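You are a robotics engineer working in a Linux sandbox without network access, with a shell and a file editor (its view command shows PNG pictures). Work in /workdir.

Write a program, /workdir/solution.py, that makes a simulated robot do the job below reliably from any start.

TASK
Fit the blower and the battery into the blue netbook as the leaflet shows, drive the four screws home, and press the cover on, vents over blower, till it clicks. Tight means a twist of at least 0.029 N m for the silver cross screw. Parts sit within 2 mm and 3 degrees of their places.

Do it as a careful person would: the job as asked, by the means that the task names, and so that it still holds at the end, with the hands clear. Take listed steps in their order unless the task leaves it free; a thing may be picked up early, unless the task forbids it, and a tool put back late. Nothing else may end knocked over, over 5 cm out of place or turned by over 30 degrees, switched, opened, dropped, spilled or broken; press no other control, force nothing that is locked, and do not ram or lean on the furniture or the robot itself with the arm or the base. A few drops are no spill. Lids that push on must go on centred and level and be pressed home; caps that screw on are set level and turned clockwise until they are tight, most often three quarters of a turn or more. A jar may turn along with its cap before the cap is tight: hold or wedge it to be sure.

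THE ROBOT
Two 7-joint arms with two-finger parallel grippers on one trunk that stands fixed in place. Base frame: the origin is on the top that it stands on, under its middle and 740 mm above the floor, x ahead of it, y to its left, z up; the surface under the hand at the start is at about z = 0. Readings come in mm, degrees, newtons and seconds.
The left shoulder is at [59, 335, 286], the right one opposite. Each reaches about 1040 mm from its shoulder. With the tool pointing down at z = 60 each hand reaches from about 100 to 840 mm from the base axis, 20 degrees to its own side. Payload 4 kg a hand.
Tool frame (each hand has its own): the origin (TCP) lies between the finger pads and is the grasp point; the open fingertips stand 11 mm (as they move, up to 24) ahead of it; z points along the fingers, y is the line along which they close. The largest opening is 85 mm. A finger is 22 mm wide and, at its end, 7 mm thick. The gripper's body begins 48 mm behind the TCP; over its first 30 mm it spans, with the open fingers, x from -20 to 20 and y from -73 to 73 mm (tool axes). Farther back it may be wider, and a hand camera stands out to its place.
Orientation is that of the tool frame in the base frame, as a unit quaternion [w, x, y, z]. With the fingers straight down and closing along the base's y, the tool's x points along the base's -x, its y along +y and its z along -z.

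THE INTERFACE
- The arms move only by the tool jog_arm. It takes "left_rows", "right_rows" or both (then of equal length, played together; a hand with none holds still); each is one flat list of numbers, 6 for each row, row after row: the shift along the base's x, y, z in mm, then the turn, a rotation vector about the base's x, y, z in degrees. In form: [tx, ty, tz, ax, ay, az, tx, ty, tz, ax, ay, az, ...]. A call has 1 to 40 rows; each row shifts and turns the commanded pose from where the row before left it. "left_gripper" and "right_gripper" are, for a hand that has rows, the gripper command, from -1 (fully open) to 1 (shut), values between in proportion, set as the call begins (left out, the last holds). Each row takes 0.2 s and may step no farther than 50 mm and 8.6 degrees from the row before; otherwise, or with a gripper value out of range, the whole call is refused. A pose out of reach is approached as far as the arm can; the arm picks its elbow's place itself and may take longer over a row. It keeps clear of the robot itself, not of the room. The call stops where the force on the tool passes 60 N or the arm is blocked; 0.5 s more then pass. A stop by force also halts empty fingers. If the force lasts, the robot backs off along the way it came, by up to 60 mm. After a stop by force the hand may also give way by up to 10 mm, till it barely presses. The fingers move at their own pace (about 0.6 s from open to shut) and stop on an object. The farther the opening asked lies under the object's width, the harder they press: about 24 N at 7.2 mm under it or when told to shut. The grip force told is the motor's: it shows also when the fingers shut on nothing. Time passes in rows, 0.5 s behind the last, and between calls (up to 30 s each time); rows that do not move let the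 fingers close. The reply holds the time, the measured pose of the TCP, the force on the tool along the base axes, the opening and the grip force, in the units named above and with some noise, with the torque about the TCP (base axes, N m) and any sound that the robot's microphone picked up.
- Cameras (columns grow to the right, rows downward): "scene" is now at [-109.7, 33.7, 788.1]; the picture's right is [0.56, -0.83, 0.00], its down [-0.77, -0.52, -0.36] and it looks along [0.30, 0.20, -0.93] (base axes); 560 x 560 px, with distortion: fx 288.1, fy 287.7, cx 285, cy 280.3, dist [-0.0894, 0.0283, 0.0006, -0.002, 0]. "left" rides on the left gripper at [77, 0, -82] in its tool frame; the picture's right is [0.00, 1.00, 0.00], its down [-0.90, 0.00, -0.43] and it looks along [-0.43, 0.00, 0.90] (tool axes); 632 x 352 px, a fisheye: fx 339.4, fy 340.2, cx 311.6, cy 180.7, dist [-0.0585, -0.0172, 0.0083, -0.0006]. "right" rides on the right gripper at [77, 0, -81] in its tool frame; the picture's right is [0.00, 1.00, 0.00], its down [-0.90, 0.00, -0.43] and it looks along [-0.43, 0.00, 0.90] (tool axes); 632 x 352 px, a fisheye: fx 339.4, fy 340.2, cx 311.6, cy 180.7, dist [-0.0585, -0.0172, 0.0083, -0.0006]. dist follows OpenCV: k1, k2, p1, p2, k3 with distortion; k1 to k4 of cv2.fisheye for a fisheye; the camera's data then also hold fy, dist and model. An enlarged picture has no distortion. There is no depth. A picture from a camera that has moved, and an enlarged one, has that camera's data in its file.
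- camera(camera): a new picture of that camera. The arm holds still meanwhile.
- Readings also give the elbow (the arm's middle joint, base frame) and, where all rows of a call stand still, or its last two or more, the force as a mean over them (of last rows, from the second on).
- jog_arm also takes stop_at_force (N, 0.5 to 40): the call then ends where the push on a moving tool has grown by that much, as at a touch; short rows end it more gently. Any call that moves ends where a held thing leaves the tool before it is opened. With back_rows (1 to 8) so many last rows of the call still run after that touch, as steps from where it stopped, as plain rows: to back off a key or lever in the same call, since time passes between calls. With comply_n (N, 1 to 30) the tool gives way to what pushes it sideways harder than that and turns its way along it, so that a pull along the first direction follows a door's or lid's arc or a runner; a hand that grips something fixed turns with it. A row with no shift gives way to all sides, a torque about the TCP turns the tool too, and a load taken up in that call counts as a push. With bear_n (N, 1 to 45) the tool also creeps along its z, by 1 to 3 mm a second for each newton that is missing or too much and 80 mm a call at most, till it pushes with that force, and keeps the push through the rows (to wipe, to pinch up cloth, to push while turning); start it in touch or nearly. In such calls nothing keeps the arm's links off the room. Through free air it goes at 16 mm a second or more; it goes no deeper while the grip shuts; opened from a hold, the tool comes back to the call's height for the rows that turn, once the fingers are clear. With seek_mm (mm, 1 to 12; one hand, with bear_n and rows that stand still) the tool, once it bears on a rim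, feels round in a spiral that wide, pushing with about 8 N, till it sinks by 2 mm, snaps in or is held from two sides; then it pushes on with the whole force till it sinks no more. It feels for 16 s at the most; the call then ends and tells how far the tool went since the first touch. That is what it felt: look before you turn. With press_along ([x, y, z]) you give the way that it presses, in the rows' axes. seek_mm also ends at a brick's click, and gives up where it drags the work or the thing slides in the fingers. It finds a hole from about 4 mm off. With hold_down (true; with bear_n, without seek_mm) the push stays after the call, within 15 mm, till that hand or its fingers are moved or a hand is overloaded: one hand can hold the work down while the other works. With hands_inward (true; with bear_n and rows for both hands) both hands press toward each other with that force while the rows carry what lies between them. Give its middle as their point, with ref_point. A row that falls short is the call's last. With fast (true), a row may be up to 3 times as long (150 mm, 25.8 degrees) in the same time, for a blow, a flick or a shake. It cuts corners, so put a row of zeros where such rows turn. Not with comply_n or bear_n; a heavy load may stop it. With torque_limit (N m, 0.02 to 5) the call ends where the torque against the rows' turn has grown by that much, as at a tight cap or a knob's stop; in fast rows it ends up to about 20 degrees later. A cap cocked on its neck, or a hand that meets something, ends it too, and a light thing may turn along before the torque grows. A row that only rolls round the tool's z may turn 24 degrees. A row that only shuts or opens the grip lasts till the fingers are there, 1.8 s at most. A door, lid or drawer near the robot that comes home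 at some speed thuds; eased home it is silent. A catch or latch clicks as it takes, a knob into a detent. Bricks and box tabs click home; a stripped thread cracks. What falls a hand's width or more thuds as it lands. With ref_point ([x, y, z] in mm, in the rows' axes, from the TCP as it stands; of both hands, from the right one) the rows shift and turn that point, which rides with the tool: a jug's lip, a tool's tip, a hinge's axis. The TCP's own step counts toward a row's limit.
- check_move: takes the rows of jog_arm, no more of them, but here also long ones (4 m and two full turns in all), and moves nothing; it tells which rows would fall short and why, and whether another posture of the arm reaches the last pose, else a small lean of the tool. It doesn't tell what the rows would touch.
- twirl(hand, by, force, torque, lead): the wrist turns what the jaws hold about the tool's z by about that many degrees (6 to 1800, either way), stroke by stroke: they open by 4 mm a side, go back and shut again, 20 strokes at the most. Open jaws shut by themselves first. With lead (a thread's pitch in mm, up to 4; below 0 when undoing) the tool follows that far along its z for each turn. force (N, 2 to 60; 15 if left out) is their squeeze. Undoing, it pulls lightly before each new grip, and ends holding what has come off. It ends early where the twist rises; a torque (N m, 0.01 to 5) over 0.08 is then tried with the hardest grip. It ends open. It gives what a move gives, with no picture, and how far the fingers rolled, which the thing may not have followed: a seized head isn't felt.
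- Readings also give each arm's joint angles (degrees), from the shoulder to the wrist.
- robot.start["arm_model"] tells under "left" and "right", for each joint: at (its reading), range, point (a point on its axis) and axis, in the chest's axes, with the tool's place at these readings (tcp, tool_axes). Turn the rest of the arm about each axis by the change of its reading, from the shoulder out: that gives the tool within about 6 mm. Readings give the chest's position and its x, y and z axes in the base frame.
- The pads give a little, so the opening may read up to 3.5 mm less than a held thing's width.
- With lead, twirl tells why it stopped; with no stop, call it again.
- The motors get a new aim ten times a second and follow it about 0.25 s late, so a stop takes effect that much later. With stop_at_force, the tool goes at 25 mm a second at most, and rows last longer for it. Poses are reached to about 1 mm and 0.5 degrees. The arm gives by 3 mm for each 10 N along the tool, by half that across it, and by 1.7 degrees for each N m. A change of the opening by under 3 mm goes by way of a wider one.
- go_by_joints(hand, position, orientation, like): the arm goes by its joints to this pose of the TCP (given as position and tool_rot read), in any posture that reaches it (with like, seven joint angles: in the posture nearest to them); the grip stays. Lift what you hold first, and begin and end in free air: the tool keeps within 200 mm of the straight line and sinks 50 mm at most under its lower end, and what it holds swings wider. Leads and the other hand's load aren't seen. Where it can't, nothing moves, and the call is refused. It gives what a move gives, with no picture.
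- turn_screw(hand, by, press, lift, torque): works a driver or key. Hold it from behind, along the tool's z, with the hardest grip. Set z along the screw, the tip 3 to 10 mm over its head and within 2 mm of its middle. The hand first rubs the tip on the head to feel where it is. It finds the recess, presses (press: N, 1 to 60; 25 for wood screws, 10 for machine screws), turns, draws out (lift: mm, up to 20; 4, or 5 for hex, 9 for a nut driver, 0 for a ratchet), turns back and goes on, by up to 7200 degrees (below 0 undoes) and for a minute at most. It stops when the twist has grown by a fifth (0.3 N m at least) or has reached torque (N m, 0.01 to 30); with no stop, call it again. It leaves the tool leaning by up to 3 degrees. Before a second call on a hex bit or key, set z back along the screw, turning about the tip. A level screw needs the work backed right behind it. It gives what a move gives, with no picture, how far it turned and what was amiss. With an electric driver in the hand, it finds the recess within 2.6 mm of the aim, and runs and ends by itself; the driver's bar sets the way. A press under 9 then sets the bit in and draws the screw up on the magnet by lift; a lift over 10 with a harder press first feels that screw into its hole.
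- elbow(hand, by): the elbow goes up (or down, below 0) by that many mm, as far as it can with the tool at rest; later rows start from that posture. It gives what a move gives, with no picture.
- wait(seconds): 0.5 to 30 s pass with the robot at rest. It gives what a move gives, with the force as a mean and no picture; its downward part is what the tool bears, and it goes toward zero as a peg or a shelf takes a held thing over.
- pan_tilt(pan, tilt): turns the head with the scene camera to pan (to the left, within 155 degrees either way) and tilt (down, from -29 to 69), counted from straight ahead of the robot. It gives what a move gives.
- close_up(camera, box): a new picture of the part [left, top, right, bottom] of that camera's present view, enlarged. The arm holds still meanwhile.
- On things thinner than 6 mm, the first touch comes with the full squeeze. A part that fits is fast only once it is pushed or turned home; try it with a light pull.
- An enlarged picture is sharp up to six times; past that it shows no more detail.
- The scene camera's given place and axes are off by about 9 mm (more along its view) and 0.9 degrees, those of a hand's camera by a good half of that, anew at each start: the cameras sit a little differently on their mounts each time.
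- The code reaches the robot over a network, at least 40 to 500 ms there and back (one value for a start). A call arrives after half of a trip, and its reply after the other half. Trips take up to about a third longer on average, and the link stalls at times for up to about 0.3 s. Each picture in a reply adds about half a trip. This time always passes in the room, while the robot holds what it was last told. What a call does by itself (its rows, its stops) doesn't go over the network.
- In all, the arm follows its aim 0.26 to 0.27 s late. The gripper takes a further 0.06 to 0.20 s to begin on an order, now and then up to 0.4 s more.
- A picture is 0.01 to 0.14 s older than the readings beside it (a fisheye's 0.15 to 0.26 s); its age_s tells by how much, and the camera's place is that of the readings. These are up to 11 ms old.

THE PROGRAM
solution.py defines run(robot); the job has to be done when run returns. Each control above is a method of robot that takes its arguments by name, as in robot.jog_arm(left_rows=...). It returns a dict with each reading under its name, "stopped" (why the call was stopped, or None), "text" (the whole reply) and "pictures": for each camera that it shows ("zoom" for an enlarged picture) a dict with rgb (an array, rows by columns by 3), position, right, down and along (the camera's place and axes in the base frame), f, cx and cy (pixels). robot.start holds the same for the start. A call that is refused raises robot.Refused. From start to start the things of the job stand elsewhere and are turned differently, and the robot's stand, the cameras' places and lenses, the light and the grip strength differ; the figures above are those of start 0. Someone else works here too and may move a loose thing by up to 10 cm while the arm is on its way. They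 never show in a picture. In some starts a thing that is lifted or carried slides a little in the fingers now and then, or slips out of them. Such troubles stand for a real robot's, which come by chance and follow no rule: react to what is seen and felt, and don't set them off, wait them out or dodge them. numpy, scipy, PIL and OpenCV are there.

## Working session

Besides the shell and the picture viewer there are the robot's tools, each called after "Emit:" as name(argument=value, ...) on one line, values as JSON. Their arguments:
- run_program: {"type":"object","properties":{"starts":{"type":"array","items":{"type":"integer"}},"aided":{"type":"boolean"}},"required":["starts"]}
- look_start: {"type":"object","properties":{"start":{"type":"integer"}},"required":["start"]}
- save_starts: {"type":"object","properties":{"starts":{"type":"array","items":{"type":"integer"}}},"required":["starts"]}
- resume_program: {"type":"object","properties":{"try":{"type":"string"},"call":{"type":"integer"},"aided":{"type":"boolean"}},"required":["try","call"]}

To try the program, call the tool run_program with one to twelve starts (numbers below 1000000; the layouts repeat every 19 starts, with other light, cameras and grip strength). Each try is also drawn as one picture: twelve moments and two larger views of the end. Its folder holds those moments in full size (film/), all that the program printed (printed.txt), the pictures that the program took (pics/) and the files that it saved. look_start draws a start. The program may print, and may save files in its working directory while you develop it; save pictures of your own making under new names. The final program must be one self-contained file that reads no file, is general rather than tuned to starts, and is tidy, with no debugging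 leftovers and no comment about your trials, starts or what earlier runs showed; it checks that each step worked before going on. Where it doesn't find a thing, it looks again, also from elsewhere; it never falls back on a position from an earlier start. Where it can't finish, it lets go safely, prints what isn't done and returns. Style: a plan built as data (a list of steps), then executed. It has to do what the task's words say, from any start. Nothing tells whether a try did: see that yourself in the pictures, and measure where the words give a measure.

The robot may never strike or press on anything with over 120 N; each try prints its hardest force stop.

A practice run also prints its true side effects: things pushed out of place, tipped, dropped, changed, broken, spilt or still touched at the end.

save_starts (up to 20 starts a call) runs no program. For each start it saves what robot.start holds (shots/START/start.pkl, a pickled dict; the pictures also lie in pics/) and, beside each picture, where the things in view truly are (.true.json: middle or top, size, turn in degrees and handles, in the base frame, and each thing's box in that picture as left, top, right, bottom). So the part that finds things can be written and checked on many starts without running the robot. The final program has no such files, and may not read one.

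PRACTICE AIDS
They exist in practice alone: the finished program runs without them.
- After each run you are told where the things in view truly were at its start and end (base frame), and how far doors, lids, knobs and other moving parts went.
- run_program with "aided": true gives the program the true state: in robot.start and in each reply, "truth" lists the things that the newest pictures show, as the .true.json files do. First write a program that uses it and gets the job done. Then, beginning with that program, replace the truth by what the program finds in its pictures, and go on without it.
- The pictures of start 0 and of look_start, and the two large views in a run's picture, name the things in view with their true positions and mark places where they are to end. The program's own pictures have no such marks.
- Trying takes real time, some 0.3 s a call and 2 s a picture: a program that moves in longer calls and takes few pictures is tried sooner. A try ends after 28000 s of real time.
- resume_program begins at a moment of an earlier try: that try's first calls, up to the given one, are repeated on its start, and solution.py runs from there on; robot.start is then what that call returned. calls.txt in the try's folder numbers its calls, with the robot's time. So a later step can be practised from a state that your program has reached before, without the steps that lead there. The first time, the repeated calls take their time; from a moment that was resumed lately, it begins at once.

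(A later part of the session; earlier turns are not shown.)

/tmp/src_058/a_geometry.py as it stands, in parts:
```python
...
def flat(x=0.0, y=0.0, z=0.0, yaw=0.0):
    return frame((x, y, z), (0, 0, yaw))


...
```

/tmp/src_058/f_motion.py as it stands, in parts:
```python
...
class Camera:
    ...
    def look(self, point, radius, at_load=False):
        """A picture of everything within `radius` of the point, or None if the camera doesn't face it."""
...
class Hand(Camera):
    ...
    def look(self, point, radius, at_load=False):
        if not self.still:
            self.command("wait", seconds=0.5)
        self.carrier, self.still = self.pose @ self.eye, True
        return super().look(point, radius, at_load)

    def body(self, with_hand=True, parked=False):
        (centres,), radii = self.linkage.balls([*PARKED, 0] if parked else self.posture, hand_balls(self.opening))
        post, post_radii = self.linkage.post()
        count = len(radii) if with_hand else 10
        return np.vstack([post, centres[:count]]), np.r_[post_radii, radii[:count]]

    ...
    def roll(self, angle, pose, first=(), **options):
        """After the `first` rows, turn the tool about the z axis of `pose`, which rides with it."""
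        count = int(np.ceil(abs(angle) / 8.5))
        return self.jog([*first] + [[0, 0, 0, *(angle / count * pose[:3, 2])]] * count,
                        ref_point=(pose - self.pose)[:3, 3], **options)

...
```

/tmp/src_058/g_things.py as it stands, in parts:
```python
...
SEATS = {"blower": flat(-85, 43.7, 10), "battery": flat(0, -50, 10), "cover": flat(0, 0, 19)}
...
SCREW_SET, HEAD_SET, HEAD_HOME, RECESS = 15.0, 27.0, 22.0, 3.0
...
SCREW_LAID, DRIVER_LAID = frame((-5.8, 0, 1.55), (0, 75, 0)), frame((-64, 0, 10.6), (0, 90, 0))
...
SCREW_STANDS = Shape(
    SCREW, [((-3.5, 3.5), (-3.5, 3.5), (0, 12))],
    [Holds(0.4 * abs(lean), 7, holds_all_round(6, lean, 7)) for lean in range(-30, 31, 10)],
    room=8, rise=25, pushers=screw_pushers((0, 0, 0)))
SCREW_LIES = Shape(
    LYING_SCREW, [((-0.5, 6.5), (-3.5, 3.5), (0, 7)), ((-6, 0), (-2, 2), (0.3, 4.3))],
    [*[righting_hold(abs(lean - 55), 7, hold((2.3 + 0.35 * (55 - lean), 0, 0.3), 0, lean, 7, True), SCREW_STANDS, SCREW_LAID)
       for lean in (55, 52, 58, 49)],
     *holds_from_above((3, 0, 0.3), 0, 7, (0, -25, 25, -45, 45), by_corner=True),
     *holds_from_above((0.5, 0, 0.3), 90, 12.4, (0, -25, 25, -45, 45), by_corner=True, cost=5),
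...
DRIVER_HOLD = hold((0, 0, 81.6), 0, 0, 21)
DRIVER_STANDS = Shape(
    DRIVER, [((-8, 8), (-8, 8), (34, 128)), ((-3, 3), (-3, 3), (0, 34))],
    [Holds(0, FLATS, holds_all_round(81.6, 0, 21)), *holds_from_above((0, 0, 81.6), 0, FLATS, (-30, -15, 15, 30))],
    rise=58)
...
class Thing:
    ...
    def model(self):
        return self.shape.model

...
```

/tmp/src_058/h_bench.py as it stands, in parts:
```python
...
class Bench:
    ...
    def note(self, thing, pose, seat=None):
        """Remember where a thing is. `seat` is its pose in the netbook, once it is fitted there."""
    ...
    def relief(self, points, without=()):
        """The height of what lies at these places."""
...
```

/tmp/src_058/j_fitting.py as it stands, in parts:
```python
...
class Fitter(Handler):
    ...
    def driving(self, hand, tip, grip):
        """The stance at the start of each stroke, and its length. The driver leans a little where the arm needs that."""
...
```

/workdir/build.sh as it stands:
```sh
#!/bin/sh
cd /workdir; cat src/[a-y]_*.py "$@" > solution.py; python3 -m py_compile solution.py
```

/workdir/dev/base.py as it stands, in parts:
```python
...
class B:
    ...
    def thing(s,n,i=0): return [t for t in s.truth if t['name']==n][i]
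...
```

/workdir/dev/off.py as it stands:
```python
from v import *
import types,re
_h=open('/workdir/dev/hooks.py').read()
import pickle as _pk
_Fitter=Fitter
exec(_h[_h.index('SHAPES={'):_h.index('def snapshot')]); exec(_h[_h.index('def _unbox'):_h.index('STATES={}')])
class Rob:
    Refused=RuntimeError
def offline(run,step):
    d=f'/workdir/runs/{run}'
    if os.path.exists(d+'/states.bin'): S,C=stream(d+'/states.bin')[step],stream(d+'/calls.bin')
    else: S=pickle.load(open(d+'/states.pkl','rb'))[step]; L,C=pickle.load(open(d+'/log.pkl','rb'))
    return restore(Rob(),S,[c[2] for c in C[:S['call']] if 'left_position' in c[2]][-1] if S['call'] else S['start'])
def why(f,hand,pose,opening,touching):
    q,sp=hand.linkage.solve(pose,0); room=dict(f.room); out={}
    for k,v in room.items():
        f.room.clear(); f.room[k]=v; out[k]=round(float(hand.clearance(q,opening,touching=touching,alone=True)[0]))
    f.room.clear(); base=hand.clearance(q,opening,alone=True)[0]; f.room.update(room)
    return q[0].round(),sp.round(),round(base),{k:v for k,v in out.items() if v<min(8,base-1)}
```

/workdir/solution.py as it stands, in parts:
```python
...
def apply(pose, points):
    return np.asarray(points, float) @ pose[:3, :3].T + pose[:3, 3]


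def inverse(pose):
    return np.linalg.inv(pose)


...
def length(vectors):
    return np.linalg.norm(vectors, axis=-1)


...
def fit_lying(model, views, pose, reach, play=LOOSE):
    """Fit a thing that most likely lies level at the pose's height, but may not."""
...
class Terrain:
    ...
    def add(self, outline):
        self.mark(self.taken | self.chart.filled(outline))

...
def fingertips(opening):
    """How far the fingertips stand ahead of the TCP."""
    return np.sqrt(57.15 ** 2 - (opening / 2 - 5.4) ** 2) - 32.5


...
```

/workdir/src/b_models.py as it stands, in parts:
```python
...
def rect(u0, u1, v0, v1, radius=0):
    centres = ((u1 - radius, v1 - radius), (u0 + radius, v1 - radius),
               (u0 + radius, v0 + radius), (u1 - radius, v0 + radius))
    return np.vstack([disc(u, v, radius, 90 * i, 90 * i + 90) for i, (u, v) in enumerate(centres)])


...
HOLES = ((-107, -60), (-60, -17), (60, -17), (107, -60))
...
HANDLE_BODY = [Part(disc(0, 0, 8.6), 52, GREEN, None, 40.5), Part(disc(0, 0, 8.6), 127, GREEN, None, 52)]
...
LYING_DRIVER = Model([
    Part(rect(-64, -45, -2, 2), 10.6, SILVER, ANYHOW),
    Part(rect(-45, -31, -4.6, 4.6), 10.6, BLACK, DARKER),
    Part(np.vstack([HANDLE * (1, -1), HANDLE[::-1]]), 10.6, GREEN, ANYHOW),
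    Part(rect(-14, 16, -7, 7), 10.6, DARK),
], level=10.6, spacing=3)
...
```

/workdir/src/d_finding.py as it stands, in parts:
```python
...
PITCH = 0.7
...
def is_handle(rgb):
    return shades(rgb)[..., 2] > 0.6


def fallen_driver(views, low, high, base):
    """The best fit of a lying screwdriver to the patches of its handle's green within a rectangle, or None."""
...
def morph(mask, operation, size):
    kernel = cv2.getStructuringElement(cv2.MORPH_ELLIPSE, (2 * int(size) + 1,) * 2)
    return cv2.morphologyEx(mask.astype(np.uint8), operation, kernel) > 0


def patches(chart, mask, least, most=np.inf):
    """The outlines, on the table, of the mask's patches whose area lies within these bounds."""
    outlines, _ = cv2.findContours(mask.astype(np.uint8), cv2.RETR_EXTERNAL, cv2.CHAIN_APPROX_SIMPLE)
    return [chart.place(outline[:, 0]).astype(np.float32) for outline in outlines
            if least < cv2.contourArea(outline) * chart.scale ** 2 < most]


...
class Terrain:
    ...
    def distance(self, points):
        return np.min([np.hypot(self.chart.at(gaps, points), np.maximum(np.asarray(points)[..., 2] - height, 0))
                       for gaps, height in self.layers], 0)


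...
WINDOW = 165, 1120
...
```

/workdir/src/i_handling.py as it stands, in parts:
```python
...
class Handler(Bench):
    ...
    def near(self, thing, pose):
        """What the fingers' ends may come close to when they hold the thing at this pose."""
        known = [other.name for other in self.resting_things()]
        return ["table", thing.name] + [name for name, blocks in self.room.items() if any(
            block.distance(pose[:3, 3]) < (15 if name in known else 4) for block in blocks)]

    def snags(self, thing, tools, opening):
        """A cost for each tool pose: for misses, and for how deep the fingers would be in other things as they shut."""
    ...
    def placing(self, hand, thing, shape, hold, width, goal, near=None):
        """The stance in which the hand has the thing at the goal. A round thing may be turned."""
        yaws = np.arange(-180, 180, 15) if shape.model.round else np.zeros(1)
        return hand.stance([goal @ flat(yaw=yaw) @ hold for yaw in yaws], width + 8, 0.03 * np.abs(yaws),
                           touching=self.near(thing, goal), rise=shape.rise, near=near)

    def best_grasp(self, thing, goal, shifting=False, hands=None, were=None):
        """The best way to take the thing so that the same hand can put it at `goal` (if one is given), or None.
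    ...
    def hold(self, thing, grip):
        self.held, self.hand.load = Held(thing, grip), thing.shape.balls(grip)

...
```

```bash
cd /workdir; sed -n 95,152p src/d_finding.py; cat > dev/t15.py <<'E'
from off import *
f=offline('059_start142',11)
d=f.driver; d.pose=flat(421.3,-289,0,4.6); f.note(d,d.pose)
for hand in f.hands.values():
  for u in (-20,):
   for lean in (30,15,0,-15,-30):
    for yaw in (0,180):
      pose=d.pose@hold((u,0,1),yaw,lean,17)
      print(hand.side,u,lean,yaw,why(f,hand,pose,27,f.near(d,d.pose)), f.snags(d,pose[None],27))
E
cd dev; python3 t15.py
```

```text
def head_down_screw(view, head):
    """If this round thing is a bright screw that stands on its head, its flat tip over the middle: its pose."""
    base = head.pose[2, 3]
    pose = flat(*view.ground(view.pixels(apply(head.pose, (0, 0, SCREW.level))), base + 5)[:2], base)

    def rings(pose, height, *radii):
        return brightness(view, pose, np.vstack([np.c_[disc(0, 0, r), np.full(25, height)] for r in radii]), len(radii))

    def shine(pose):
        *tip, chamfer = rings(pose, SCREW.level, 0.4, 1.05, 1.65)
        return np.min(tip) - np.ptp(tip) - np.percentile(chamfer, 70)

    rim, beside = rings(pose, 5, 2.9, 4.2)
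    if head.ring < 0.7 or np.percentile(rim, 20) < np.median(beside) + 0.15:
        return None
    pose = max((pose @ flat(*shift) for shift in corners(*[np.linspace(-1.5, 1.5, 16)] * 2)), key=shine)
    return pose if shine(pose) > 0.05 else None


# ---------------------------------------------------------------- finding the screwdriver

def is_handle(rgb):
    return shades(rgb)[..., 2] > 0.6


def fallen_driver(views, low, high, base):
    """The best fit of a lying screwdriver to the patches of its handle's green within a rectangle, or None."""
    fits = []
    for own in by_camera(views):
        chart = Chart(own, np.subtract(low, 90), np.add(high, 90), base + LYING_DRIVER.level, 1)
        for outline in patches(chart, morph(morph(is_handle(chart.rgb), cv2.MORPH_OPEN, 1), cv2.MORPH_DILATE, 20), 3000, 15000):
            middle, (first, second), yaw = cv2.minAreaRect(outline)
            fits += [fit_lying(LYING_DRIVER, own, flat(*middle, base, yaw + 90 * (second > first) + way) @ flat(-ahead), 7,
                               (10, 10, 10, 0, 5, 10)) for way in (0, 180) for ahead in (8, 18, 28, 38)]
    return max(filter(convincing, fits), key=lambda fit: fit.score, default=None)


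def standing_driver(view, foot):
    """The pose, counted from the foot's place, of a screwdriver that rises from the foot; or None.

    It is either home, or it leans with its collar stuck on the rim.
    """
    chart = Chart([view], foot[:2, 3] - 90, foot[:2, 3] + 90, DRIVER.level + 8, 1)
    neck = view.ground(view.pixels(apply(foot, (0, 0, 58))), chart.height)[:2]
    handle = chart.place(np.argwhere(morph(is_handle(chart.rgb), cv2.MORPH_OPEN, 1))[:, ::-1])
    if length(handle - neck).min(initial=99) > 20 or fallen_driver([view], foot[:2, 3], foot[:2, 3], 0):
        return None
    end = handle[length(handle - neck).argmax()]
    x, y = end - 9 * unit(end - neck) - foot[:2, 3]
    lean = np.degrees(np.arcsin(min(np.hypot(x, y) / (DRIVER.level - COLLAR_END), 0.7)))
    if lean < 5:
        return flat(z=DRIVER_REST)
    return flat(0, 0, RIM, np.degrees(np.arctan2(y, x))) @ frame(turn=(0, lean, 0)) @ flat(z=-COLLAR_END)


def driver_from_the_side(view, pivot, pose):
    """The best fit of a screwdriver that is held aslant at about this pose, and may have swung about the pivot."""
right -20 30 0 (array([  6.,  51.,   0.,  93.,  -1.,  66., 179.]), array([-4.]), 233, {'leaflets': -48, "screwdriver's foot": -2}) [0.]
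right -20 30 180 (array([  8.,  44.,   0., 158.,  -2., -52.,  -2.]), array([-50.]), 42, {"screwdriver's foot": -4}) [11.32]
right -20 15 0 (array([  6.,  41.,   0., 110.,  -1.,  44., 179.]), array([-4.]), 211, {'leaflets': -22, "screwdriver's foot": -3}) [3.41]
right -20 15 180 (array([  7.,  33.,   0., 142.,  -4., -10.,   2.]), array([13.]), 108, {'leaflets': 0, "screwdriver's foot": -3}) [11.17]
right -20 0 0 (array([  7.,  35.,   0., 126.,  -0.,  19., 178.]), array([-3.]), 167, {'leaflets': 6, "screwdriver's foot": -4}) [11.12]
right -20 0 180 (array([  7.,  35.,   0., 126.,   0.,  19.,  -2.]), array([76.]), 167, {'leaflets': -25, "screwdriver's foot": -4}) [11.12]
right -20 -15 0 (array([   7.,   33.,    0.,  142.,   -4.,  -10., -179.]), array([-4.]), 108, {"screwdriver's foot": -3}) [11.17]
right -20 -15 180 (array([  6.,  41.,   0., 110.,  -1.,  44.,  -1.]), array([73.]), 210, {'leaflets': -35, "screwdriver's foot": -3}) [3.41]
right -20 -30 0 (array([  8.,  44.,   0., 158.,  -2., -52., 178.]), array([-50.]), 42, {"screwdriver's foot": -4}) [11.32]
right -20 -30 180 (array([ 6., 51.,  0., 93., -1., 66., -1.]), array([51.]), 252, {'leaflets': -56, "screwdriver's foot": -2}) [0.]
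left -20 30 0 (array([ 50.,  89.,   0.,   0., -25., 107., 121.]), array([-8.]), 204, {'leaflets': -28, 'battery': -11}) [0.]
left -20 30 180 (array([ 75.,  66.,   0.,  54.,  35.,  59., -97.]), array([46.]), 59, {"screwdriver's foot": -4}) [11.32]
left -20 15 0 (array([ 55.,  87.,   0.,   0., -13., 101., 119.]), array([-8.]), 188, {'leaflets': -18, 'battery': 7, "screwdriver's foot": 7}) [3.41]
left -20 15 180 (array([ 68.,  67.,   0.,  46.,  16.,  63., -79.]), array([38.]), 139, {'leaflets': 0, "screwdriver's foot": -3}) [11.17]
left -20 0 0 (array([ 61.,  73.,   0.,  30.,   0.,  77., 114.]), array([22.]), 161, {'leaflets': 6, "screwdriver's foot": -4}) [11.12]
left -20 0 180 (array([ 61.,  73.,   0.,  30.,  -0.,  77., -66.]), array([22.]), 207, {'leaflets': -25, "screwdriver's foot": -4}) [11.12]
left -20 -15 0 (array([ 68.,  67.,   0.,  46.,  16.,  63., 101.]), array([38.]), 134, {"screwdriver's foot": -3}) [11.17]
left -20 -15 180 (array([ 55.,  87.,   0.,   0., -13., 101., -61.]), array([-8.]), 232, {'leaflets': -40, 'battery': 7, "screwdriver's foot": 7}) [3.41]
left -20 -30 0 (array([75., 66.,  0., 54., 35., 59., 83.]), array([46.]), 59, {"screwdriver's foot": -4}) [11.32]
left -20 -30 180 (array([ 50.,  89.,   0.,   0., -25., 107., -59.]), array([-8.]), 235, {'leaflets': -64, 'battery': -11}) [0.]
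```

```bash
cd /workdir; ./build.sh; python3 - <<'E'
import ast,re,collections
s=open('solution.py').read(); t=ast.parse(s)
names=collections.Counter(re.findall(r'[A-Za-z_]\w*',s))
defs=set()
for n in ast.walk(t):
    if isinstance(n,(ast.FunctionDef,ast.ClassDef)): defs.add(n.name)
    if isinstance(n,ast.Name) and isinstance(n.ctx,ast.Store): defs.add(n.id)
    if isinstance(n,ast.Attribute) and isinstance(n.ctx,ast.Store): defs.add(n.attr)
    if isinstance(n,ast.arg): defs.add(n.arg)
print([d for d in defs if names[d]<2])
E
grep -n "print(\|open(" solution.py; awk 'length>120{print FILENAME":"FNR": "$0}' src/*.py
```

```text
[]
2797:        print("All steps are done.")
2800:    print(f"Stopped ({trouble}). Not done: " + "; ".join(step.words for step in plan if not step.done()) + ".")
src/b_models.py:156: COLLAR = Model([Part(disc(0, 0, 5.1), COLLAR_END, BLACK, DARKER), Part(disc(0, 0, 5.2), 39, BLACK, None, 23.1), *HANDLE_BODY],
src/d_finding.py:70:         waves = [sum(cv2.filter2D(fine, -1, window * wave(2 * np.pi * along / (PITCH * share))) ** 2 for wave in (np.sin, np.cos))
src/d_finding.py:126:         for outline in patches(chart, morph(morph(is_handle(chart.rgb), cv2.MORPH_OPEN, 1), cv2.MORPH_DILATE, 20), 3000, 15000):
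src/d_finding.py:128:             fits += [fit_lying(LYING_DRIVER, own, flat(*middle, base, yaw + 90 * (second > first) + way) @ flat(-ahead), 7,
src/d_finding.py:233:     left, right = max(zip(hull, np.roll(hull, -1, 0)), key=lambda side: (side[0] - side[1])[1] - 2.5 * np.ptp(side, 0)[0])
src/d_finding.py:278:     top = np.vstack([patch for patch in patches(chart, morph(table, cv2.MORPH_OPEN, 6), 20000) if patch[:, 0].min() < 400])
src/d_finding.py:281:         ((far, 3000), (-3000, 3000)), ((-3000, 3000), (left, 3000)), ((far - WINDOW[0], 3000), (-3000, left - WINDOW[1])))]
src/f_motion.py:198:             steps = np.vstack([np.linspace(a, b, int(np.abs(b - a).max() / 1.5) + 2) for a, b in itertools.pairwise(path)])
src/f_motion.py:207:             tops = {height: [self.linkage.raised(end, ends[:, 2].min() + height) for end in (start, goal)] for height in heights}
src/f_motion.py:208:             tries = [(height + 100 * (count > 0) + 6 * count, height, count) for height in heights for count in range(25)]
src/g_things.py:25:     `spare` ones only serve to shift it. `turned` is the shape in which it is then put down, and the tool's pose in that.
src/g_things.py:60:     return np.vstack([corners(along, np.outer((-1, 1), np.add(opening / 2, outward)).ravel(), np.subtract(fingertips(opening), back))
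src/g_things.py:113:     [*[righting_hold(abs(lean - 55), 7, hold((2.3 + 0.35 * (55 - lean), 0, 0.3), 0, lean, 7, True), SCREW_STANDS, SCREW_LAID)
src/g_things.py:125:     [Holds(2 * height, width, holds_all_round(height, 0, width, 7.5), True, (SCREW_LIES, hold((3, 0, 0.3), 180, 55, 7, True)))
src/g_things.py:178:                                + [holds for u in (-28, 28) for holds in holds_from_above((u, 0, 1), 0, 52, (0, -20, 20), cost=8)]),
src/h_bench.py:157:         self.overview = balanced(views + [self.head.look((x, y, 0), 150) for y in range(-560, 841, 280) for x in (85, 365)])
src/h_bench.py:164:             self.overview += balanced(hand.look((130, y + dy, 0), radius) for dy, radius in ((0, 330), (-150, 160), (130, 160)))
src/h_bench.py:170:             if thing.seat is None and thing.shape is not DRIVER_STANDS and (thing.pose is None or thing.name in self.room):
src/h_bench.py:202:             return fallen_driver(views, low, high, self.relief(apply(thing.pose, rect(0, 50, -3, 3) @ np.eye(2, 3)), [thing]).max())
src/h_bench.py:359:         middle, *tiles = sorted(corners(*[(-TILE, 0, TILE)] * 2) + pose[:2, 3], key=lambda tile: length(tile - pose[:2, 3]))
src/h_bench.py:372:         self.leads = [(self.scan, spot) for spot in stretches] + [(self.comb, tile[:2] + shift) for tile in np.vstack(tiles)]
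src/i_handling.py:127:         gains = (passable & (gaps > 8.5)) * (np.minimum(gaps, 15 + thing.model.radius / 3) - gaps[0, 0] - 0.02 * length(shifts))
src/i_handling.py:131:         """Tool poses, each with its cost, from which the fingers can follow the way, low enough to take the thing along.
src/i_handling.py:184:         """Lower the open fingers round a thing; round a fallen one till they meet what it lies on. False if they snag."""
src/i_handling.py:192:             return (hand.pose - target)[2, 3] < 3.5 or thing is self.driver or self.netbook.body.distance(thing.middle) > 0
src/i_handling.py:228:             width, slack = (8, 5.5) if shape is grasp.after[0] is SCREW_LIES else (grasp.width, 3.4 if shape.fallen else 2)
src/i_handling.py:325:         fit = max((measure(part.model, [view], start, reach, (3, 0.3, 1.5, sag, 3, 0.7), pivot) for start, reach in starts),
src/j_fitting.py:23:         return (any(self.placing(hand, battery, battery.shape, holds.poses[0], holds.width, netbook @ SEATS["battery"]).score > 20
src/j_fitting.py:25:                 and all(any(self.driving(hand, netbook @ flat(*hole, HEAD_HOME), inverse(DRIVER_HOLD)).score > -7 for hand in hands)
src/j_fitting.py:29:         """Draw a netbook that lies too close to a shoulder a little way off, with the fingertips inside its far wall."""
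src/j_fitting.py:213:         """The stance at the start of each stroke, and its length. The driver leans a little where the arm needs that."""
src/j_fitting.py:234:                   for hand in self.hands.values() if self.best_grasp(self.driver, home, hands=[hand], were=(DRIVER_STANDS, home))}
src/j_fitting.py:364:         """Press the cover home in its middle, and round about till it has clicked for good; or else take it off again."""
src/j_fitting.py:367:                 self.poke([self.cover.pose @ hold((*spot, 6), yaw, lean, 0) for yaw in range(0, 360, 30) for lean in (0, 10)],
```

```bash
cd /workdir; cp solution.py /tmp/before.py; rm -rf /tmp/src_059; cp -r src /tmp/src_059; python3 - <<'E'
def rep(f,*pairs):
    p='src/'+f; s=open(p).read()
    for a,b in pairs:
        assert s.count(a)==1,(f,a,s.count(a)); s=s.replace(a,b)
    open(p,'w').write(s)
I=lambda n:'\n'+' '*n
rep('b_models.py',("BLACK, None, 23.1), *HANDLE_BODY],\n               level=128","BLACK, None, 23.1),\n                *HANDLE_BODY], level=128"))
rep('d_finding.py',
 ("(PITCH * share))) ** 2 for wave","(PITCH * share))) ** 2"+I(21)+"for wave"),
 ("        for outline in patches(chart, morph(morph(is_handle(chart.rgb), cv2.MORPH_OPEN, 1), cv2.MORPH_DILATE, 20), 3000, 15000):",
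  "        green = morph(morph(is_handle(chart.rgb), cv2.MORPH_OPEN, 1), cv2.MORPH_DILATE, 20)\n        for outline in patches(chart, green, 3000, 15000):"),
 ("""            fits += [fit_lying(LYING_DRIVER, own, flat(*middle, base, yaw + 90 * (second > first) + way) @ flat(-ahead), 7,
                               (10, 10, 10, 0, 5, 10)) for way in (0, 180) for ahead in (8, 18, 28, 38)]""",
  """            yaw += 90 * (second > first)
            fits += [fit_lying(LYING_DRIVER, own, flat(*middle, base, yaw + way) @ flat(-ahead), 7,
                               (10, 10, 10, 0, 5, 10)) for way in (0, 180) for ahead in (8, 18, 28, 38)]"""),
 ("np.roll(hull, -1, 0)), key=lambda side","np.roll(hull, -1, 0)),"+I(22)+"key=lambda side"),
 ("cv2.MORPH_OPEN, 6), 20000) if patch","cv2.MORPH_OPEN, 6), 20000)"+I(21)+"if patch"),
 ("((-3000, 3000), (left, 3000)), ((far - WINDOW[0]","((-3000, 3000), (left, 3000)),"+I(8)+"((far - WINDOW[0]"))
rep('f_motion.py',
 ("/ 1.5) + 2) for a, b in itertools.pairwise(path)])","/ 1.5) + 2)"+I(31)+"for a, b in itertools.pairwise(path)])"),
 ("for end in (start, goal)] for height in heights}","for end in (start, goal)]"+I(20)+"for height in heights}"),
 ("6 * count, height, count) for height","6 * count, height, count)"+I(21)+"for height"))
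rep('g_things.py',
 ("`turned` is the shape in which it is then put down, and the tool's pose in that.","`turned` is the shape in which it is put down, and the tool's pose in that."),
 (".ravel(), np.subtract(fingertips(opening), back))\n                      for along",".ravel(),"+I(30)+"np.subtract(fingertips(opening), back)) for along"),
 ("lean, 7, True), SCREW_STANDS, SCREW_LAID)\n       for lean","lean, 7, True),"+I(21)+"SCREW_STANDS, SCREW_LAID) for lean"),
 ("7.5), True, (SCREW_LIES, hold((3, 0, 0.3), 180, 55, 7, True)))\n     for height","7.5), True,"+I(11)+"(SCREW_LIES, hold((3, 0, 0.3), 180, 55, 7, True))) for height"),
 ("+ [holds for u in (-28, 28) for holds in","+ [holds for u in (-28, 28)"+I(34)+"for holds in"))
rep('h_bench.py',
 ("self.head.look((x, y, 0), 150) for y in range(-560","self.head.look((x, y, 0), 150)"+I(42)+"for y in range(-560"),
 ("y + dy, 0), radius) for dy, radius","y + dy, 0), radius)"+I(38)+"for dy, radius"),
 ("            if thing.seat is None and thing.shape is not DRIVER_STANDS and (thing.pose is None or thing.name in self.room):",
  "            if (thing.seat is None and thing.shape is not DRIVER_STANDS\n                    and (thing.pose is None or thing.name in self.room)):"),
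 ("            return fallen_driver(views, low, high, self.relief(apply(thing.pose, rect(0, 50, -3, 3) @ np.eye(2, 3)), [thing]).max())",
  "            under_handle = apply(thing.pose, rect(0, 50, -3, 3) @ np.eye(2, 3))\n            return fallen_driver(views, low, high, self.relief(under_handle, [thing]).max())"),
 ("+ pose[:2, 3], key=lambda tile","+ pose[:2, 3],"+I(32)+"key=lambda tile"),
 ("for spot in stretches] + [(self.comb","for spot in stretches]\n        self.leads += [(self.comb"))
rep('i_handling.py',
 ("        gains = (passable & (gaps > 8.5)) * (np.minimum(gaps, 15 + thing.model.radius / 3) - gaps[0, 0] - 0.02 * length(shifts))",
  "        gains = np.minimum(gaps, 15 + thing.model.radius / 3) - gaps[0, 0] - 0.02 * length(shifts)\n        gains *= passable & (gaps > 8.5)"),
 ("Tool poses, each with its cost, from which the fingers can follow the way, low enough to take the thing along.","Tool poses, with their costs, from which the fingers can follow the way low enough to take the thing along."),
 ("Lower the open fingers round a thing; round a fallen one till they meet what it lies on. False if they snag.","Lower the open fingers round a thing; round a fallen one down to what it lies on. False if they snag."),
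 ("            return (hand.pose - target)[2, 3] < 3.5 or thing is self.driver or self.netbook.body.distance(thing.middle) > 0",
  "            return ((hand.pose - target)[2, 3] < 3.5 or thing is self.driver\n                    or self.netbook.body.distance(thing.middle) > 0)"),
 ("(8, 5.5) if shape is grasp.after[0] is SCREW_LIES else (grasp.width, 3.4 if shape.fallen else 2)","((8, 5.5) if shape is grasp.after[0] is SCREW_LIES"+I(28)+"else (grasp.width, 3.4 if shape.fallen else 2))"),
 ("0.7), pivot) for start, reach in starts),\n                  key=lambda","0.7), pivot)"+I(19)+"for start, reach in starts), key=lambda"))
rep('j_fitting.py',
 ("""        return (any(self.placing(hand, battery, battery.shape, holds.poses[0], holds.width, netbook @ SEATS["battery"]).score > 20
                    for hand in hands for holds in battery.shape.holds if not holds.spare)
                and all(any(self.driving(hand, netbook @ flat(*hole, HEAD_HOME), inverse(DRIVER_HOLD)).score > -7 for hand in hands)
                        for hole in HOLES))""",
  """        bay, tips = netbook @ SEATS["battery"], [netbook @ flat(*hole, HEAD_HOME) for hole in HOLES]
        return (any(self.placing(hand, battery, battery.shape, holds.poses[0], holds.width, bay).score > 20
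                    for hand in hands for holds in battery.shape.holds if not holds.spare)
                and all(any(self.driving(hand, tip, inverse(DRIVER_HOLD)).score > -7 for hand in hands)
                        for tip in tips))"""),
 ("Draw a netbook that lies too close to a shoulder a little way off, with the fingertips inside its far wall.","Draw a netbook that lies too close to a shoulder a little way off, by the inside of its far wall."),
 ("The stance at the start of each stroke, and its length. The driver leans a little where the arm needs that.","The stance at the start of each stroke, and its length. The driver leans a little if the arm needs that."),
 ("for hand in self.hands.values() if self.best_grasp(self.driver, home","for hand in self.hands.values()"+I(18)+"if self.best_grasp(self.driver, home"),
 ("Press the cover home in its middle, and round about till it has clicked for good; or else take it off again.","Press the cover home in its middle, and round about till it has clicked for good; or else take it off."),
 ("yaw, lean, 0) for yaw in range(0, 360, 30) for lean in (0, 10)],\n                          self.cover, 15)","yaw, lean, 0)"+I(27)+"for yaw in range(0, 360, 30) for lean in (0, 10)], self.cover, 15)"))
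E
./build.sh; awk 'length>120{print FILENAME":"FNR": "$0}' src/*.py; python3 - <<'E'
import ast,difflib
a,b=(ast.unparse(ast.parse(open(p).read())).splitlines() for p in ('/tmp/before.py','/workdir/solution.py'))
for l in difflib.unified_diff(a,b,n=0,lineterm=''):
    if l[0] in '+-' and '"""' not in l: print(l[:230])
E
python3 -c "import solution"; grep -n "self.leads += \[(self.comb" -B8 -A6 src/h_bench.py
```

```text
--- 
+++ 
-        for outline in patches(chart, morph(morph(is_handle(chart.rgb), cv2.MORPH_OPEN, 1), cv2.MORPH_DILATE, 20), 3000, 15000):
+        green = morph(morph(is_handle(chart.rgb), cv2.MORPH_OPEN, 1), cv2.MORPH_DILATE, 20)
+        for outline in patches(chart, green, 3000, 15000):
-            fits += [fit_lying(LYING_DRIVER, own, flat(*middle, base, yaw + 90 * (second > first) + way) @ flat(-ahead), 7, (10, 10, 10, 0, 5, 10)) for way in (0, 180) for ahead in (8, 18, 28, 38)]
+            yaw += 90 * (second > first)
+            fits += [fit_lying(LYING_DRIVER, own, flat(*middle, base, yaw + way) @ flat(-ahead), 7, (10, 10, 10, 0, 5, 10)) for way in (0, 180) for ahead in (8, 18, 28, 38)]
-    `spare` ones only serve to shift it. `turned` is the shape in which it is then put down, and the tool's pose in that.
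+    `spare` ones only serve to shift it. `turned` is the shape in which it is put down, and the tool's pose in that.
-            return fallen_driver(views, low, high, self.relief(apply(thing.pose, rect(0, 50, -3, 3) @ np.eye(2, 3)), [thing]).max())
+            under_handle = apply(thing.pose, rect(0, 50, -3, 3) @ np.eye(2, 3))
+            return fallen_driver(views, low, high, self.relief(under_handle, [thing]).max())
-        self.leads = [(self.scan, spot) for spot in stretches] + [(self.comb, tile[:2] + shift) for tile in np.vstack(tiles)]
+        self.leads = [(self.scan, spot) for spot in stretches]
+        self.leads += [(self.comb, tile[:2] + shift) for tile in np.vstack(tiles)]
-        gains = (passable & (gaps > 8.5)) * (np.minimum(gaps, 15 + thing.model.radius / 3) - gaps[0, 0] - 0.02 * length(shifts))
+        gains = np.minimum(gaps, 15 + thing.model.radius / 3) - gaps[0, 0] - 0.02 * length(shifts)
+        gains *= passable & (gaps > 8.5)
-        return any((self.placing(hand, battery, battery.shape, holds.poses[0], holds.width, netbook @ SEATS['battery']).score > 20 for hand in hands for holds in battery.shape.holds if not holds.spare)) and all((any((self.driving
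+        bay, tips = (netbook @ SEATS['battery'], [netbook @ flat(*hole, HEAD_HOME) for hole in HOLES])
+        return any((self.placing(hand, battery, battery.shape, holds.poses[0], holds.width, bay).score > 20 for hand in hands for holds in battery.shape.holds if not holds.spare)) and all((any((self.driving(hand, tip, inverse(DRI
370-        self.no_screws, middle = [], self.netbook.middle[:2]
371-        shift = np.random.default_rng(next(self.numbers)).uniform(-20, 20, 2)
372-        stretches = sorted(corners((90, 330), middle[1] + np.arange(-700, 300, 240)) + shift,
373-                           key=lambda spot: length(spot - (100, middle[1] - 280)))
374-        tiles = [apply(self.netbook.pose, corners(np.arange(-2.5, 3) * TILE, np.arange(-1.5, 2) * TILE, (0,))),
375-                 *[apply(thing.pose, corners(*[(-TILE / 2, TILE / 2)] * 2, (0,))) for thing in (self.foot, self.cover)],
376-                 apply(self.battery.home, corners(np.arange(-1.5, 2) * TILE, (-TILE / 2, TILE / 2), (0,)))]
377-        self.leads = [(self.scan, spot) for spot in stretches]
378:        self.leads += [(self.comb, tile[:2] + shift) for tile in np.vstack(tiles)]
379-
380-    def leads_followed(self):
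381-        return not self.leads or len(self.screws) + len(self.heights) >= len(HOLES)
382-
383-    def follow_leads(self):
384-        while not self.leads_followed():
```

Emit:
run_program(starts=[150,151,152,153,154,155,156,157,158,159,160,161])

```text
start 150: the program ran to its end; ended at 1729 s after 923 calls; force stops 0; side effects: none; picture: runs/060_start150/film.png
truly, at the start (base frame, mm): netbook blower middle [382.0, -161.0, 4.0], turned 108.0 degrees; flat netbook battery middle [290.0, 42.0, 17.0], turned 0.0 degrees; silver cross screw middle [121.0, -11.0, 6.0], turned -66.0 degrees; silver cross screw middle [144.0, -78.0, 6.0], turned -15.0 degrees; silver cross screw middle [283.0, -131.0, 6.0], turned 136.0 degrees; silver cross screw middle [123.0, 216.0, 6.0], turned 19.0 degrees; blue netbook cover middle [179.0, 594.0, 23.0], turned 75.0 degrees; green cross screwdriver middle [333.0, -49.0, 70.0], turned -70.0 degrees; screwdriver foot middle [332.0, -49.0, 20.0], turned -70.0 degrees; battery rest middle [290.0, 35.0, 6.0], turned 0.0 degrees; leaflet middle [534.0, 178.0, 133.0], turned -88.0 degrees; screw rail middle [200.0, -85.0, 9.0], turned -90.0 degrees; blue netbook middle [285.0, 250.0, 13.0], turned -90.0 degrees; cover rest middle [148.0, 553.0, 10.0], turned 63.0 degrees; new case fan middle [220.0, -250.0, 5.0], turned -90.0 degrees
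truly, at the end (base frame, mm): netbook blower middle [328.0, 337.0, 14.0], turned -90.0 degrees; flat netbook battery middle [241.0, 252.0, 15.0], turned -90.0 degrees; silver cross screw middle [267.0, 311.0, 16.0], turned -128.0 degrees; silver cross screw middle [267.0, 191.0, 16.0], turned -45.0 degrees; silver cross screw middle [224.0, 144.0, 16.0], turned 99.0 degrees; silver cross screw middle [224.0, 358.0, 16.0], turned -18.0 degrees; blue netbook cover middle [284.0, 251.0, 26.0], turned -90.0 degrees
All steps are done.

start 151: the program ran to its end; ended at 2470 s after 1332 calls; force stops 0; side effects: none; picture: runs/060_start151/film.png
truly, at the start (base frame, mm): netbook blower middle [241.0, -64.0, 4.0], turned 42.0 degrees; flat netbook battery middle [240.0, 142.0, 17.0], turned 0.0 degrees; silver cross screw middle [230.0, -156.0, 6.0], turned -109.0 degrees; silver cross screw middle [-11.0, 70.0, 6.0], turned -165.0 degrees; silver cross screw middle [196.0, 26.0, 6.0], turned 102.0 degrees; silver cross screw middle [79.0, 135.0, 6.0], turned 33.0 degrees; blue netbook cover middle [86.0, 682.0, 21.0], turned 180.0 degrees; green cross screwdriver middle [441.0, 132.0, 70.0], turned -77.0 degrees; leaflet middle [518.0, 454.0, 133.0], turned -99.0 degrees; screwdriver foot middle [440.0, 132.0, 20.0], turned -77.0 degrees; battery rest middle [240.0, 135.0, 6.0], turned 0.0 degrees; screw rail middle [150.0, 15.0, 9.0], turned -90.0 degrees; new case fan middle [170.0, -150.0, 5.0], turned -90.0 degrees; leaflet middle [429.0, -350.0, 133.0], turned -90.0 degrees; blue netbook middle [235.0, 350.0, 13.0], turned -90.0 degrees
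truly, at the end (base frame, mm): netbook blower middle [296.0, 437.0, 14.0], turned -90.0 degrees; flat netbook battery middle [210.0, 353.0, 15.0], turned -90.0 degrees; silver cross screw middle [236.0, 412.0, 16.0], turned 83.0 degrees; blue netbook cover middle [253.0, 352.0, 26.0], turned -90.0 degrees
All steps are done.

start 152: the program ran to its end; ended at 1450 s after 794 calls; force stops 0; side effects: none; picture: runs/060_start152/film.png
truly, at the start (base frame, mm): netbook blower middle [326.0, -134.0, 4.0], turned -74.0 degrees; flat netbook battery middle [306.0, -5.0, 17.0], turned 3.0 degrees; silver cross screw middle [131.0, 125.0, 6.0], turned 73.0 degrees; silver cross screw middle [77.0, -204.0, 6.0], turned -126.0 degrees; silver cross screw middle [116.0, -67.0, 6.0], turned 140.0 degrees; blue netbook cover middle [177.0, 556.0, 23.0], turned 115.0 degrees; green cross screwdriver middle [488.0, -17.0, 70.0], turned -120.0 degrees; battery rest middle [306.0, -12.0, 6.0], turned 3.0 degrees; screwdriver foot middle [487.0, -17.0, 20.0], turned -120.0 degrees; blue netbook middle [285.0, 200.0, 13.0], turned -90.0 degrees; leaflet middle [579.0, 266.0, 133.0], turned -91.0 degrees; screw rail middle [200.0, -135.0, 9.0], turned -90.0 degrees
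truly, at the end (base frame, mm): flat netbook battery middle [241.0, 201.0, 15.0], turned -90.0 degrees; blue netbook cover middle [284.0, 201.0, 26.0], turned -90.0 degrees
All steps are done.

start 153: the program ran to its end; ended at 2667 s after 1525 calls; force stops 0; side effects: none; picture: runs/060_start153/film.png
truly, at the start (base frame, mm): netbook blower middle [60.0, 217.0, 4.0], turned 99.0 degrees; flat netbook battery middle [290.0, 42.0, 17.0], turned 0.0 degrees; silver cross screw middle [288.0, -36.0, 6.0], turned -179.0 degrees; silver cross screw middle [372.0, -118.0, 6.0], turned 37.0 degrees; silver cross screw middle [431.0, -66.0, 6.0], turned 158.0 degrees; silver cross screw middle [293.0, -134.0, 6.0], turned -13.0 degrees; blue netbook cover middle [225.0, 583.0, 23.0], turned 99.0 degrees; green cross screwdriver middle [357.0, -45.0, 70.0], turned -91.0 degrees; screwdriver foot middle [356.0, -45.0, 20.0], turned -91.0 degrees; battery rest middle [290.0, 35.0, 6.0], turned 0.0 degrees; leaflet middle [550.0, 171.0, 133.0], turned -88.0 degrees; screw rail middle [200.0, -85.0, 9.0], turned -90.0 degrees; blue netbook middle [285.0, 250.0, 13.0], turned -90.0 degrees; new case fan middle [220.0, -250.0, 5.0], turned -90.0 degrees
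truly, at the end (base frame, mm): netbook blower middle [329.0, 336.0, 14.0], turned -90.0 degrees; flat netbook battery middle [243.0, 252.0, 15.0], turned -90.0 degrees; silver cross screw middle [226.0, 359.0, 16.0], turned 146.0 degrees; silver cross screw middle [269.0, 312.0, 16.0], turned -43.0 degrees; silver cross screw middle [226.0, 145.0, 16.0], turned 121.0 degrees; silver cross screw middle [269.0, 192.0, 16.0], turned -107.0 degrees; blue netbook cover middle [286.0, 252.0, 26.0], turned -90.0 degrees
All steps are done.

start 154: the program ran to its end; ended at 2307 s after 1200 calls; force stops 0; side effects: none; picture: runs/060_start154/film.png
truly, at the start (base frame, mm): netbook blower middle [225.0, -68.0, 4.0], turned -92.0 degrees; flat netbook battery middle [222.0, 42.0, 17.0], turned -8.0 degrees; silver cross screw middle [93.0, 152.0, 6.0], turned -7.0 degrees; silver cross screw middle [90.0, 190.0, 6.0], turned 1.0 degrees; silver cross screw middle [387.0, 0.0, 6.0], turned 149.0 degrees; blue netbook cover middle [198.0, 558.0, 23.0], turned -4.0 degrees; green cross screwdriver middle [333.0, -89.0, 70.0], turned -85.0 degrees; screwdriver foot middle [332.0, -89.0, 20.0], turned -85.0 degrees; leaflet middle [499.0, 293.0, 133.0], turned -93.0 degrees; battery rest middle [221.0, 35.0, 6.0], turned -8.0 degrees; blue netbook middle [235.0, 250.0, 13.0], turned -90.0 degrees; screw rail middle [150.0, -85.0, 9.0], turned -90.0 degrees; cover rest middle [237.0, 556.0, 10.0], turned 68.0 degrees; new case fan middle [170.0, -250.0, 5.0], turned -90.0 degrees
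truly, at the end (base frame, mm): netbook blower middle [296.0, 338.0, 14.0], turned -90.0 degrees; flat netbook battery middle [210.0, 253.0, 15.0], turned -90.0 degrees; silver cross screw middle [236.0, 312.0, 16.0], turned -25.0 degrees; silver cross screw middle [192.0, 359.0, 16.0], turned 40.0 degrees; silver cross screw middle [193.0, 145.0, 16.0], turned -34.0 degrees; blue netbook cover middle [253.0, 252.0, 26.0], turned -90.0 degrees
All steps are done.

start 155: the program ran to its end; ended at 1724 s after 841 calls; force stops 0; side effects: none; picture: runs/060_start155/film.png
truly, at the start (base frame, mm): netbook blower middle [315.0, -371.0, 4.0], turned 19.0 degrees; flat netbook battery middle [242.0, -154.0, 17.0], turned -2.0 degrees; silver cross screw middle [206.0, -261.0, 6.0], turned 149.0 degrees; blue netbook cover middle [371.0, 415.0, 23.0], turned 71.0 degrees; leaflet middle [521.0, 10.0, 133.0], turned -80.0 degrees; leaflet middle [429.0, -650.0, 133.0], turned -90.0 degrees; green cross screwdriver middle [322.0, -265.0, 70.0], turned -113.0 degrees; screwdriver foot middle [322.0, -265.0, 20.0], turned -113.0 degrees; mini computer lid middle [215.0, -620.0, 63.0], turned -90.0 degrees; mini computer middle [215.0, -620.0, 29.0], turned -90.0 degrees; blue netbook middle [235.0, 50.0, 13.0], turned -90.0 degrees
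truly, at the end (base frame, mm): netbook blower middle [278.0, 137.0, 14.0], turned -90.0 degrees; flat netbook battery middle [191.0, 52.0, 15.0], turned -90.0 degrees; silver cross screw middle [218.0, -8.0, 16.0], turned 114.0 degrees; blue netbook cover middle [235.0, 52.0, 26.0], turned -90.0 degrees
All steps are done.

start 156: the program ran to its end; ended at 2081 s after 1081 calls; force stops 0; side effects: none; picture: runs/060_start156/film.png
truly, at the start (base frame, mm): netbook blower middle [253.0, -38.0, 4.0], turned -118.0 degrees; flat netbook battery middle [253.0, 126.0, 17.0], turned 2.0 degrees; silver cross screw middle [100.0, -38.0, 6.0], turned 155.0 degrees; silver cross screw middle [5.0, 183.0, 6.0], turned 79.0 degrees; silver cross screw middle [241.0, -38.0, 14.0], turned 20.0 degrees; silver cross screw middle [245.0, 34.0, 6.0], turned 67.0 degrees; blue netbook cover middle [169.0, 724.0, 22.0], turned 150.0 degrees; green cross screwdriver middle [348.0, 27.0, 70.0], turned -92.0 degrees; screwdriver foot middle [347.0, 27.0, 20.0], turned -92.0 degrees; leaflet middle [532.0, 298.0, 133.0], turned -88.0 degrees; battery rest middle [253.0, 119.0, 6.0], turned 2.0 degrees; screw rail middle [150.0, 15.0, 9.0], turned -90.0 degrees; blue netbook middle [235.0, 350.0, 13.0], turned -90.0 degrees; new case fan middle [170.0, -150.0, 5.0], turned -90.0 degrees; leaflet middle [429.0, -350.0, 133.0], turned -90.0 degrees; mini computer lid middle [215.0, -320.0, 63.0], turned -90.0 degrees
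truly, at the end (base frame, mm): netbook blower middle [297.0, 437.0, 14.0], turned -90.0 degrees; flat netbook battery middle [211.0, 352.0, 15.0], turned -90.0 degrees; silver cross screw middle [236.0, 411.0, 16.0], turned 60.0 degrees; silver cross screw middle [237.0, 291.0, 16.0], turned -106.0 degrees; silver cross screw middle [193.0, 458.0, 16.0], turned 89.0 degrees; blue netbook cover middle [254.0, 351.0, 26.0], turned -89.0 degrees
All steps are done.

start 157: the program ran to its end; ended at 2333 s after 1188 calls; force stops 0; side effects: none; picture: runs/060_start157/film.png
truly, at the start (base frame, mm): netbook blower middle [249.0, -165.0, 4.0], turned -70.0 degrees; flat netbook battery middle [240.0, -58.0, 17.0], turned 0.0 degrees; silver cross screw middle [29.0, 121.0, 6.0], turned 33.0 degrees; silver cross screw middle [79.0, -38.0, 6.0], turned 59.0 degrees; silver cross screw middle [193.0, -169.0, 6.0], turned 29.0 degrees; silver cross screw middle [229.0, -154.0, 14.0], turned 153.0 degrees; blue netbook cover middle [216.0, 556.0, 21.0], turned 10.0 degrees; green cross screwdriver middle [362.0, -186.0, 70.0], turned -65.0 degrees; leaflet middle [521.0, 226.0, 133.0], turned -88.0 degrees; blue netbook middle [235.0, 150.0, 13.0], turned -90.0 degrees; battery rest middle [240.0, -65.0, 6.0], turned 0.0 degrees; screwdriver foot middle [361.0, -187.0, 20.0], turned -65.0 degrees; cover rest middle [190.0, 508.0, 10.0], turned 99.0 degrees; screw rail middle [150.0, -185.0, 9.0], turned -90.0 degrees
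truly, at the end (base frame, mm): netbook blower middle [278.0, 237.0, 14.0], turned -90.0 degrees; flat netbook battery middle [191.0, 153.0, 15.0], turned -90.0 degrees; silver cross screw middle [174.0, 259.0, 16.0], turned 14.0 degrees; silver cross screw middle [217.0, 212.0, 16.0], turned 22.0 degrees; silver cross screw middle [217.0, 92.0, 16.0], turned -20.0 degrees; silver cross screw middle [174.0, 45.0, 16.0], turned 55.0 degrees; blue netbook cover middle [234.0, 152.0, 26.0], turned -90.0 degrees
All steps are done.

start 158: the program ran to its end; ended at 1989 s after 1015 calls; force stops 0; side effects: none; picture: runs/060_start158/film.png
truly, at the start (base frame, mm): netbook blower middle [243.0, -72.0, 4.0], turned -146.0 degrees; flat netbook battery middle [250.0, 78.0, 17.0], turned 0.0 degrees; silver cross screw middle [72.0, 105.0, 6.0], turned -47.0 degrees; silver cross screw middle [64.0, -89.0, 6.0], turned 179.0 degrees; silver cross screw middle [89.0, -116.0, 6.0], turned -48.0 degrees; silver cross screw middle [65.0, 218.0, 6.0], turned 98.0 degrees; blue netbook cover middle [105.0, 659.0, 22.0], turned 15.0 degrees; green cross screwdriver middle [336.0, -53.0, 70.0], turned -87.0 degrees; screwdriver foot middle [335.0, -53.0, 20.0], turned -87.0 degrees; leaflet middle [512.0, 262.0, 133.0], turned -91.0 degrees; battery rest middle [250.0, 71.0, 6.0], turned 0.0 degrees; screw rail middle [150.0, -35.0, 9.0], turned -90.0 degrees; cover rest middle [125.0, 582.0, 10.0], turned 116.0 degrees; blue netbook middle [235.0, 300.0, 13.0], turned -90.0 degrees
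truly, at the end (base frame, mm): flat netbook battery middle [209.0, 302.0, 15.0], turned -90.0 degrees; blue netbook cover middle [253.0, 301.0, 26.0], turned -90.0 degrees
All steps are done.

start 159: the program ran to its end; ended at 2043 s after 1479 calls; force stops 0; side effects: none; picture: runs/060_start159/film.png
truly, at the start (base frame, mm): netbook blower middle [274.0, -61.0, 4.0], turned -69.0 degrees; flat netbook battery middle [292.0, 101.0, 17.0], turned 3.0 degrees; silver cross screw middle [148.0, -191.0, 6.0], turned -155.0 degrees; silver cross screw middle [138.0, 288.0, 6.0], turned 70.0 degrees; silver cross screw middle [157.0, 255.0, 6.0], turned 145.0 degrees; silver cross screw middle [263.0, 37.0, 6.0], turned 92.0 degrees; blue netbook cover middle [150.0, 629.0, 23.0], turned 58.0 degrees; green cross screwdriver middle [382.0, -16.0, 70.0], turned -91.0 degrees; screwdriver foot middle [381.0, -16.0, 20.0], turned -91.0 degrees; battery rest middle [292.0, 94.0, 6.0], turned 3.0 degrees; leaflet middle [543.0, 325.0, 133.0], turned -93.0 degrees; screw rail middle [200.0, -35.0, 9.0], turned -90.0 degrees; blue netbook middle [285.0, 300.0, 13.0], turned -90.0 degrees; new case fan middle [220.0, -200.0, 5.0], turned -90.0 degrees
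truly, at the end (base frame, mm): netbook blower middle [329.0, 385.0, 14.0], turned -90.0 degrees; flat netbook battery middle [242.0, 300.0, 15.0], turned -90.0 degrees; silver cross screw middle [225.0, 407.0, 21.0], turned 71.0 degrees; silver cross screw middle [113.0, 322.0, 3.0], turned -180.0 degrees; silver cross screw middle [268.0, 360.0, 21.0], turned 93.0 degrees; blue netbook cover middle [150.0, 629.0, 23.0], turned 58.0 degrees
Stopped (stand stray screws on the table: a screw is not where it was). Not done: find the screws; stand a screw in hole 4; drive the screw in hole 1 home; drive the screw in hole 2 home; drive the screw in hole 3 home; drive the screw in hole 4 home; lay the cover on; press the cover till it clicks.

start 160: the program ran to its end; ended at 2172 s after 1161 calls; force stops 0; side effects: none; picture: runs/060_start160/film.png
truly, at the start (base frame, mm): netbook blower middle [319.0, -76.0, 4.0], turned -86.0 degrees; flat netbook battery middle [288.0, 90.0, 17.0], turned -2.0 degrees; silver cross screw middle [418.0, -94.0, 6.0], turned 48.0 degrees; silver cross screw middle [147.0, 110.0, 6.0], turned -129.0 degrees; blue netbook cover middle [212.0, 687.0, 23.0], turned 86.0 degrees; green cross screwdriver middle [485.0, -5.0, 70.0], turned -120.0 degrees; screwdriver foot middle [484.0, -5.0, 20.0], turned -120.0 degrees; battery rest middle [287.0, 83.0, 6.0], turned -2.0 degrees; leaflet middle [567.0, 349.0, 133.0], turned -101.0 degrees; screw rail middle [200.0, -35.0, 9.0], turned -90.0 degrees; new case fan middle [220.0, -200.0, 5.0], turned -90.0 degrees; blue netbook middle [285.0, 300.0, 13.0], turned -90.0 degrees; mini computer lid middle [265.0, -370.0, 63.0], turned -90.0 degrees;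 leaflet middle [479.0, -400.0, 133.0], turned -90.0 degrees
truly, at the end (base frame, mm): netbook blower middle [327.0, 386.0, 14.0], turned -90.0 degrees; flat netbook battery middle [241.0, 301.0, 15.0], turned -90.0 degrees; silver cross screw middle [268.0, 240.0, 16.0], turned 96.0 degrees; silver cross screw middle [224.0, 407.0, 16.0], turned 131.0 degrees; blue netbook cover middle [285.0, 300.0, 26.0], turned -90.0 degrees
All steps are done.

start 161: the program ran to its end; ended at 1640 s after 822 calls; force stops 0; side effects: none; picture: runs/060_start161/film.png
truly, at the start (base frame, mm): netbook blower middle [332.0, -416.0, 4.0], turned -170.0 degrees; flat netbook battery middle [290.0, -208.0, 17.0], turned 0.0 degrees; silver cross screw middle [293.0, -290.0, 6.0], turned 127.0 degrees; silver cross screw middle [130.0, -159.0, 6.0], turned -174.0 degrees; silver cross screw middle [348.0, -266.0, 6.0], turned -69.0 degrees; silver cross screw middle [219.0, -442.0, 6.0], turned -132.0 degrees; blue netbook cover middle [317.0, 408.0, 22.0], turned -33.0 degrees; leaflet middle [536.0, -69.0, 133.0], turned -92.0 degrees; green cross screwdriver middle [384.0, -334.0, 70.0], turned -86.0 degrees; screwdriver foot middle [383.0, -334.0, 20.0], turned -86.0 degrees; leaflet middle [479.0, -700.0, 133.0], turned -90.0 degrees; blue netbook middle [285.0, 0.0, 13.0], turned -90.0 degrees; mini computer lid middle [265.0, -670.0, 63.0], turned -90.0 degrees; new case fan middle [220.0, -500.0, 5.0], turned -90.0 degrees; screw rail middle [200.0, -335.0, 9.0], turned -90.0 degrees; mini computer middle [265.0, -670.0, 29.0], turned -90.0 degrees
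truly, at the end (base frame, mm): netbook blower middle [329.0, 86.0, 14.0], turned -90.0 degrees; flat netbook battery middle [242.0, 2.0, 15.0], turned -90.0 degrees; silver cross screw middle [268.0, -59.0, 16.0], turned 90.0 degrees; silver cross screw middle [268.0, 61.0, 16.0], turned -95.0 degrees; silver cross screw middle [225.0, -106.0, 16.0], turned -134.0 degrees; blue netbook cover middle [285.0, 1.0, 26.0], turned -90.0 degrees
All steps are done.
```

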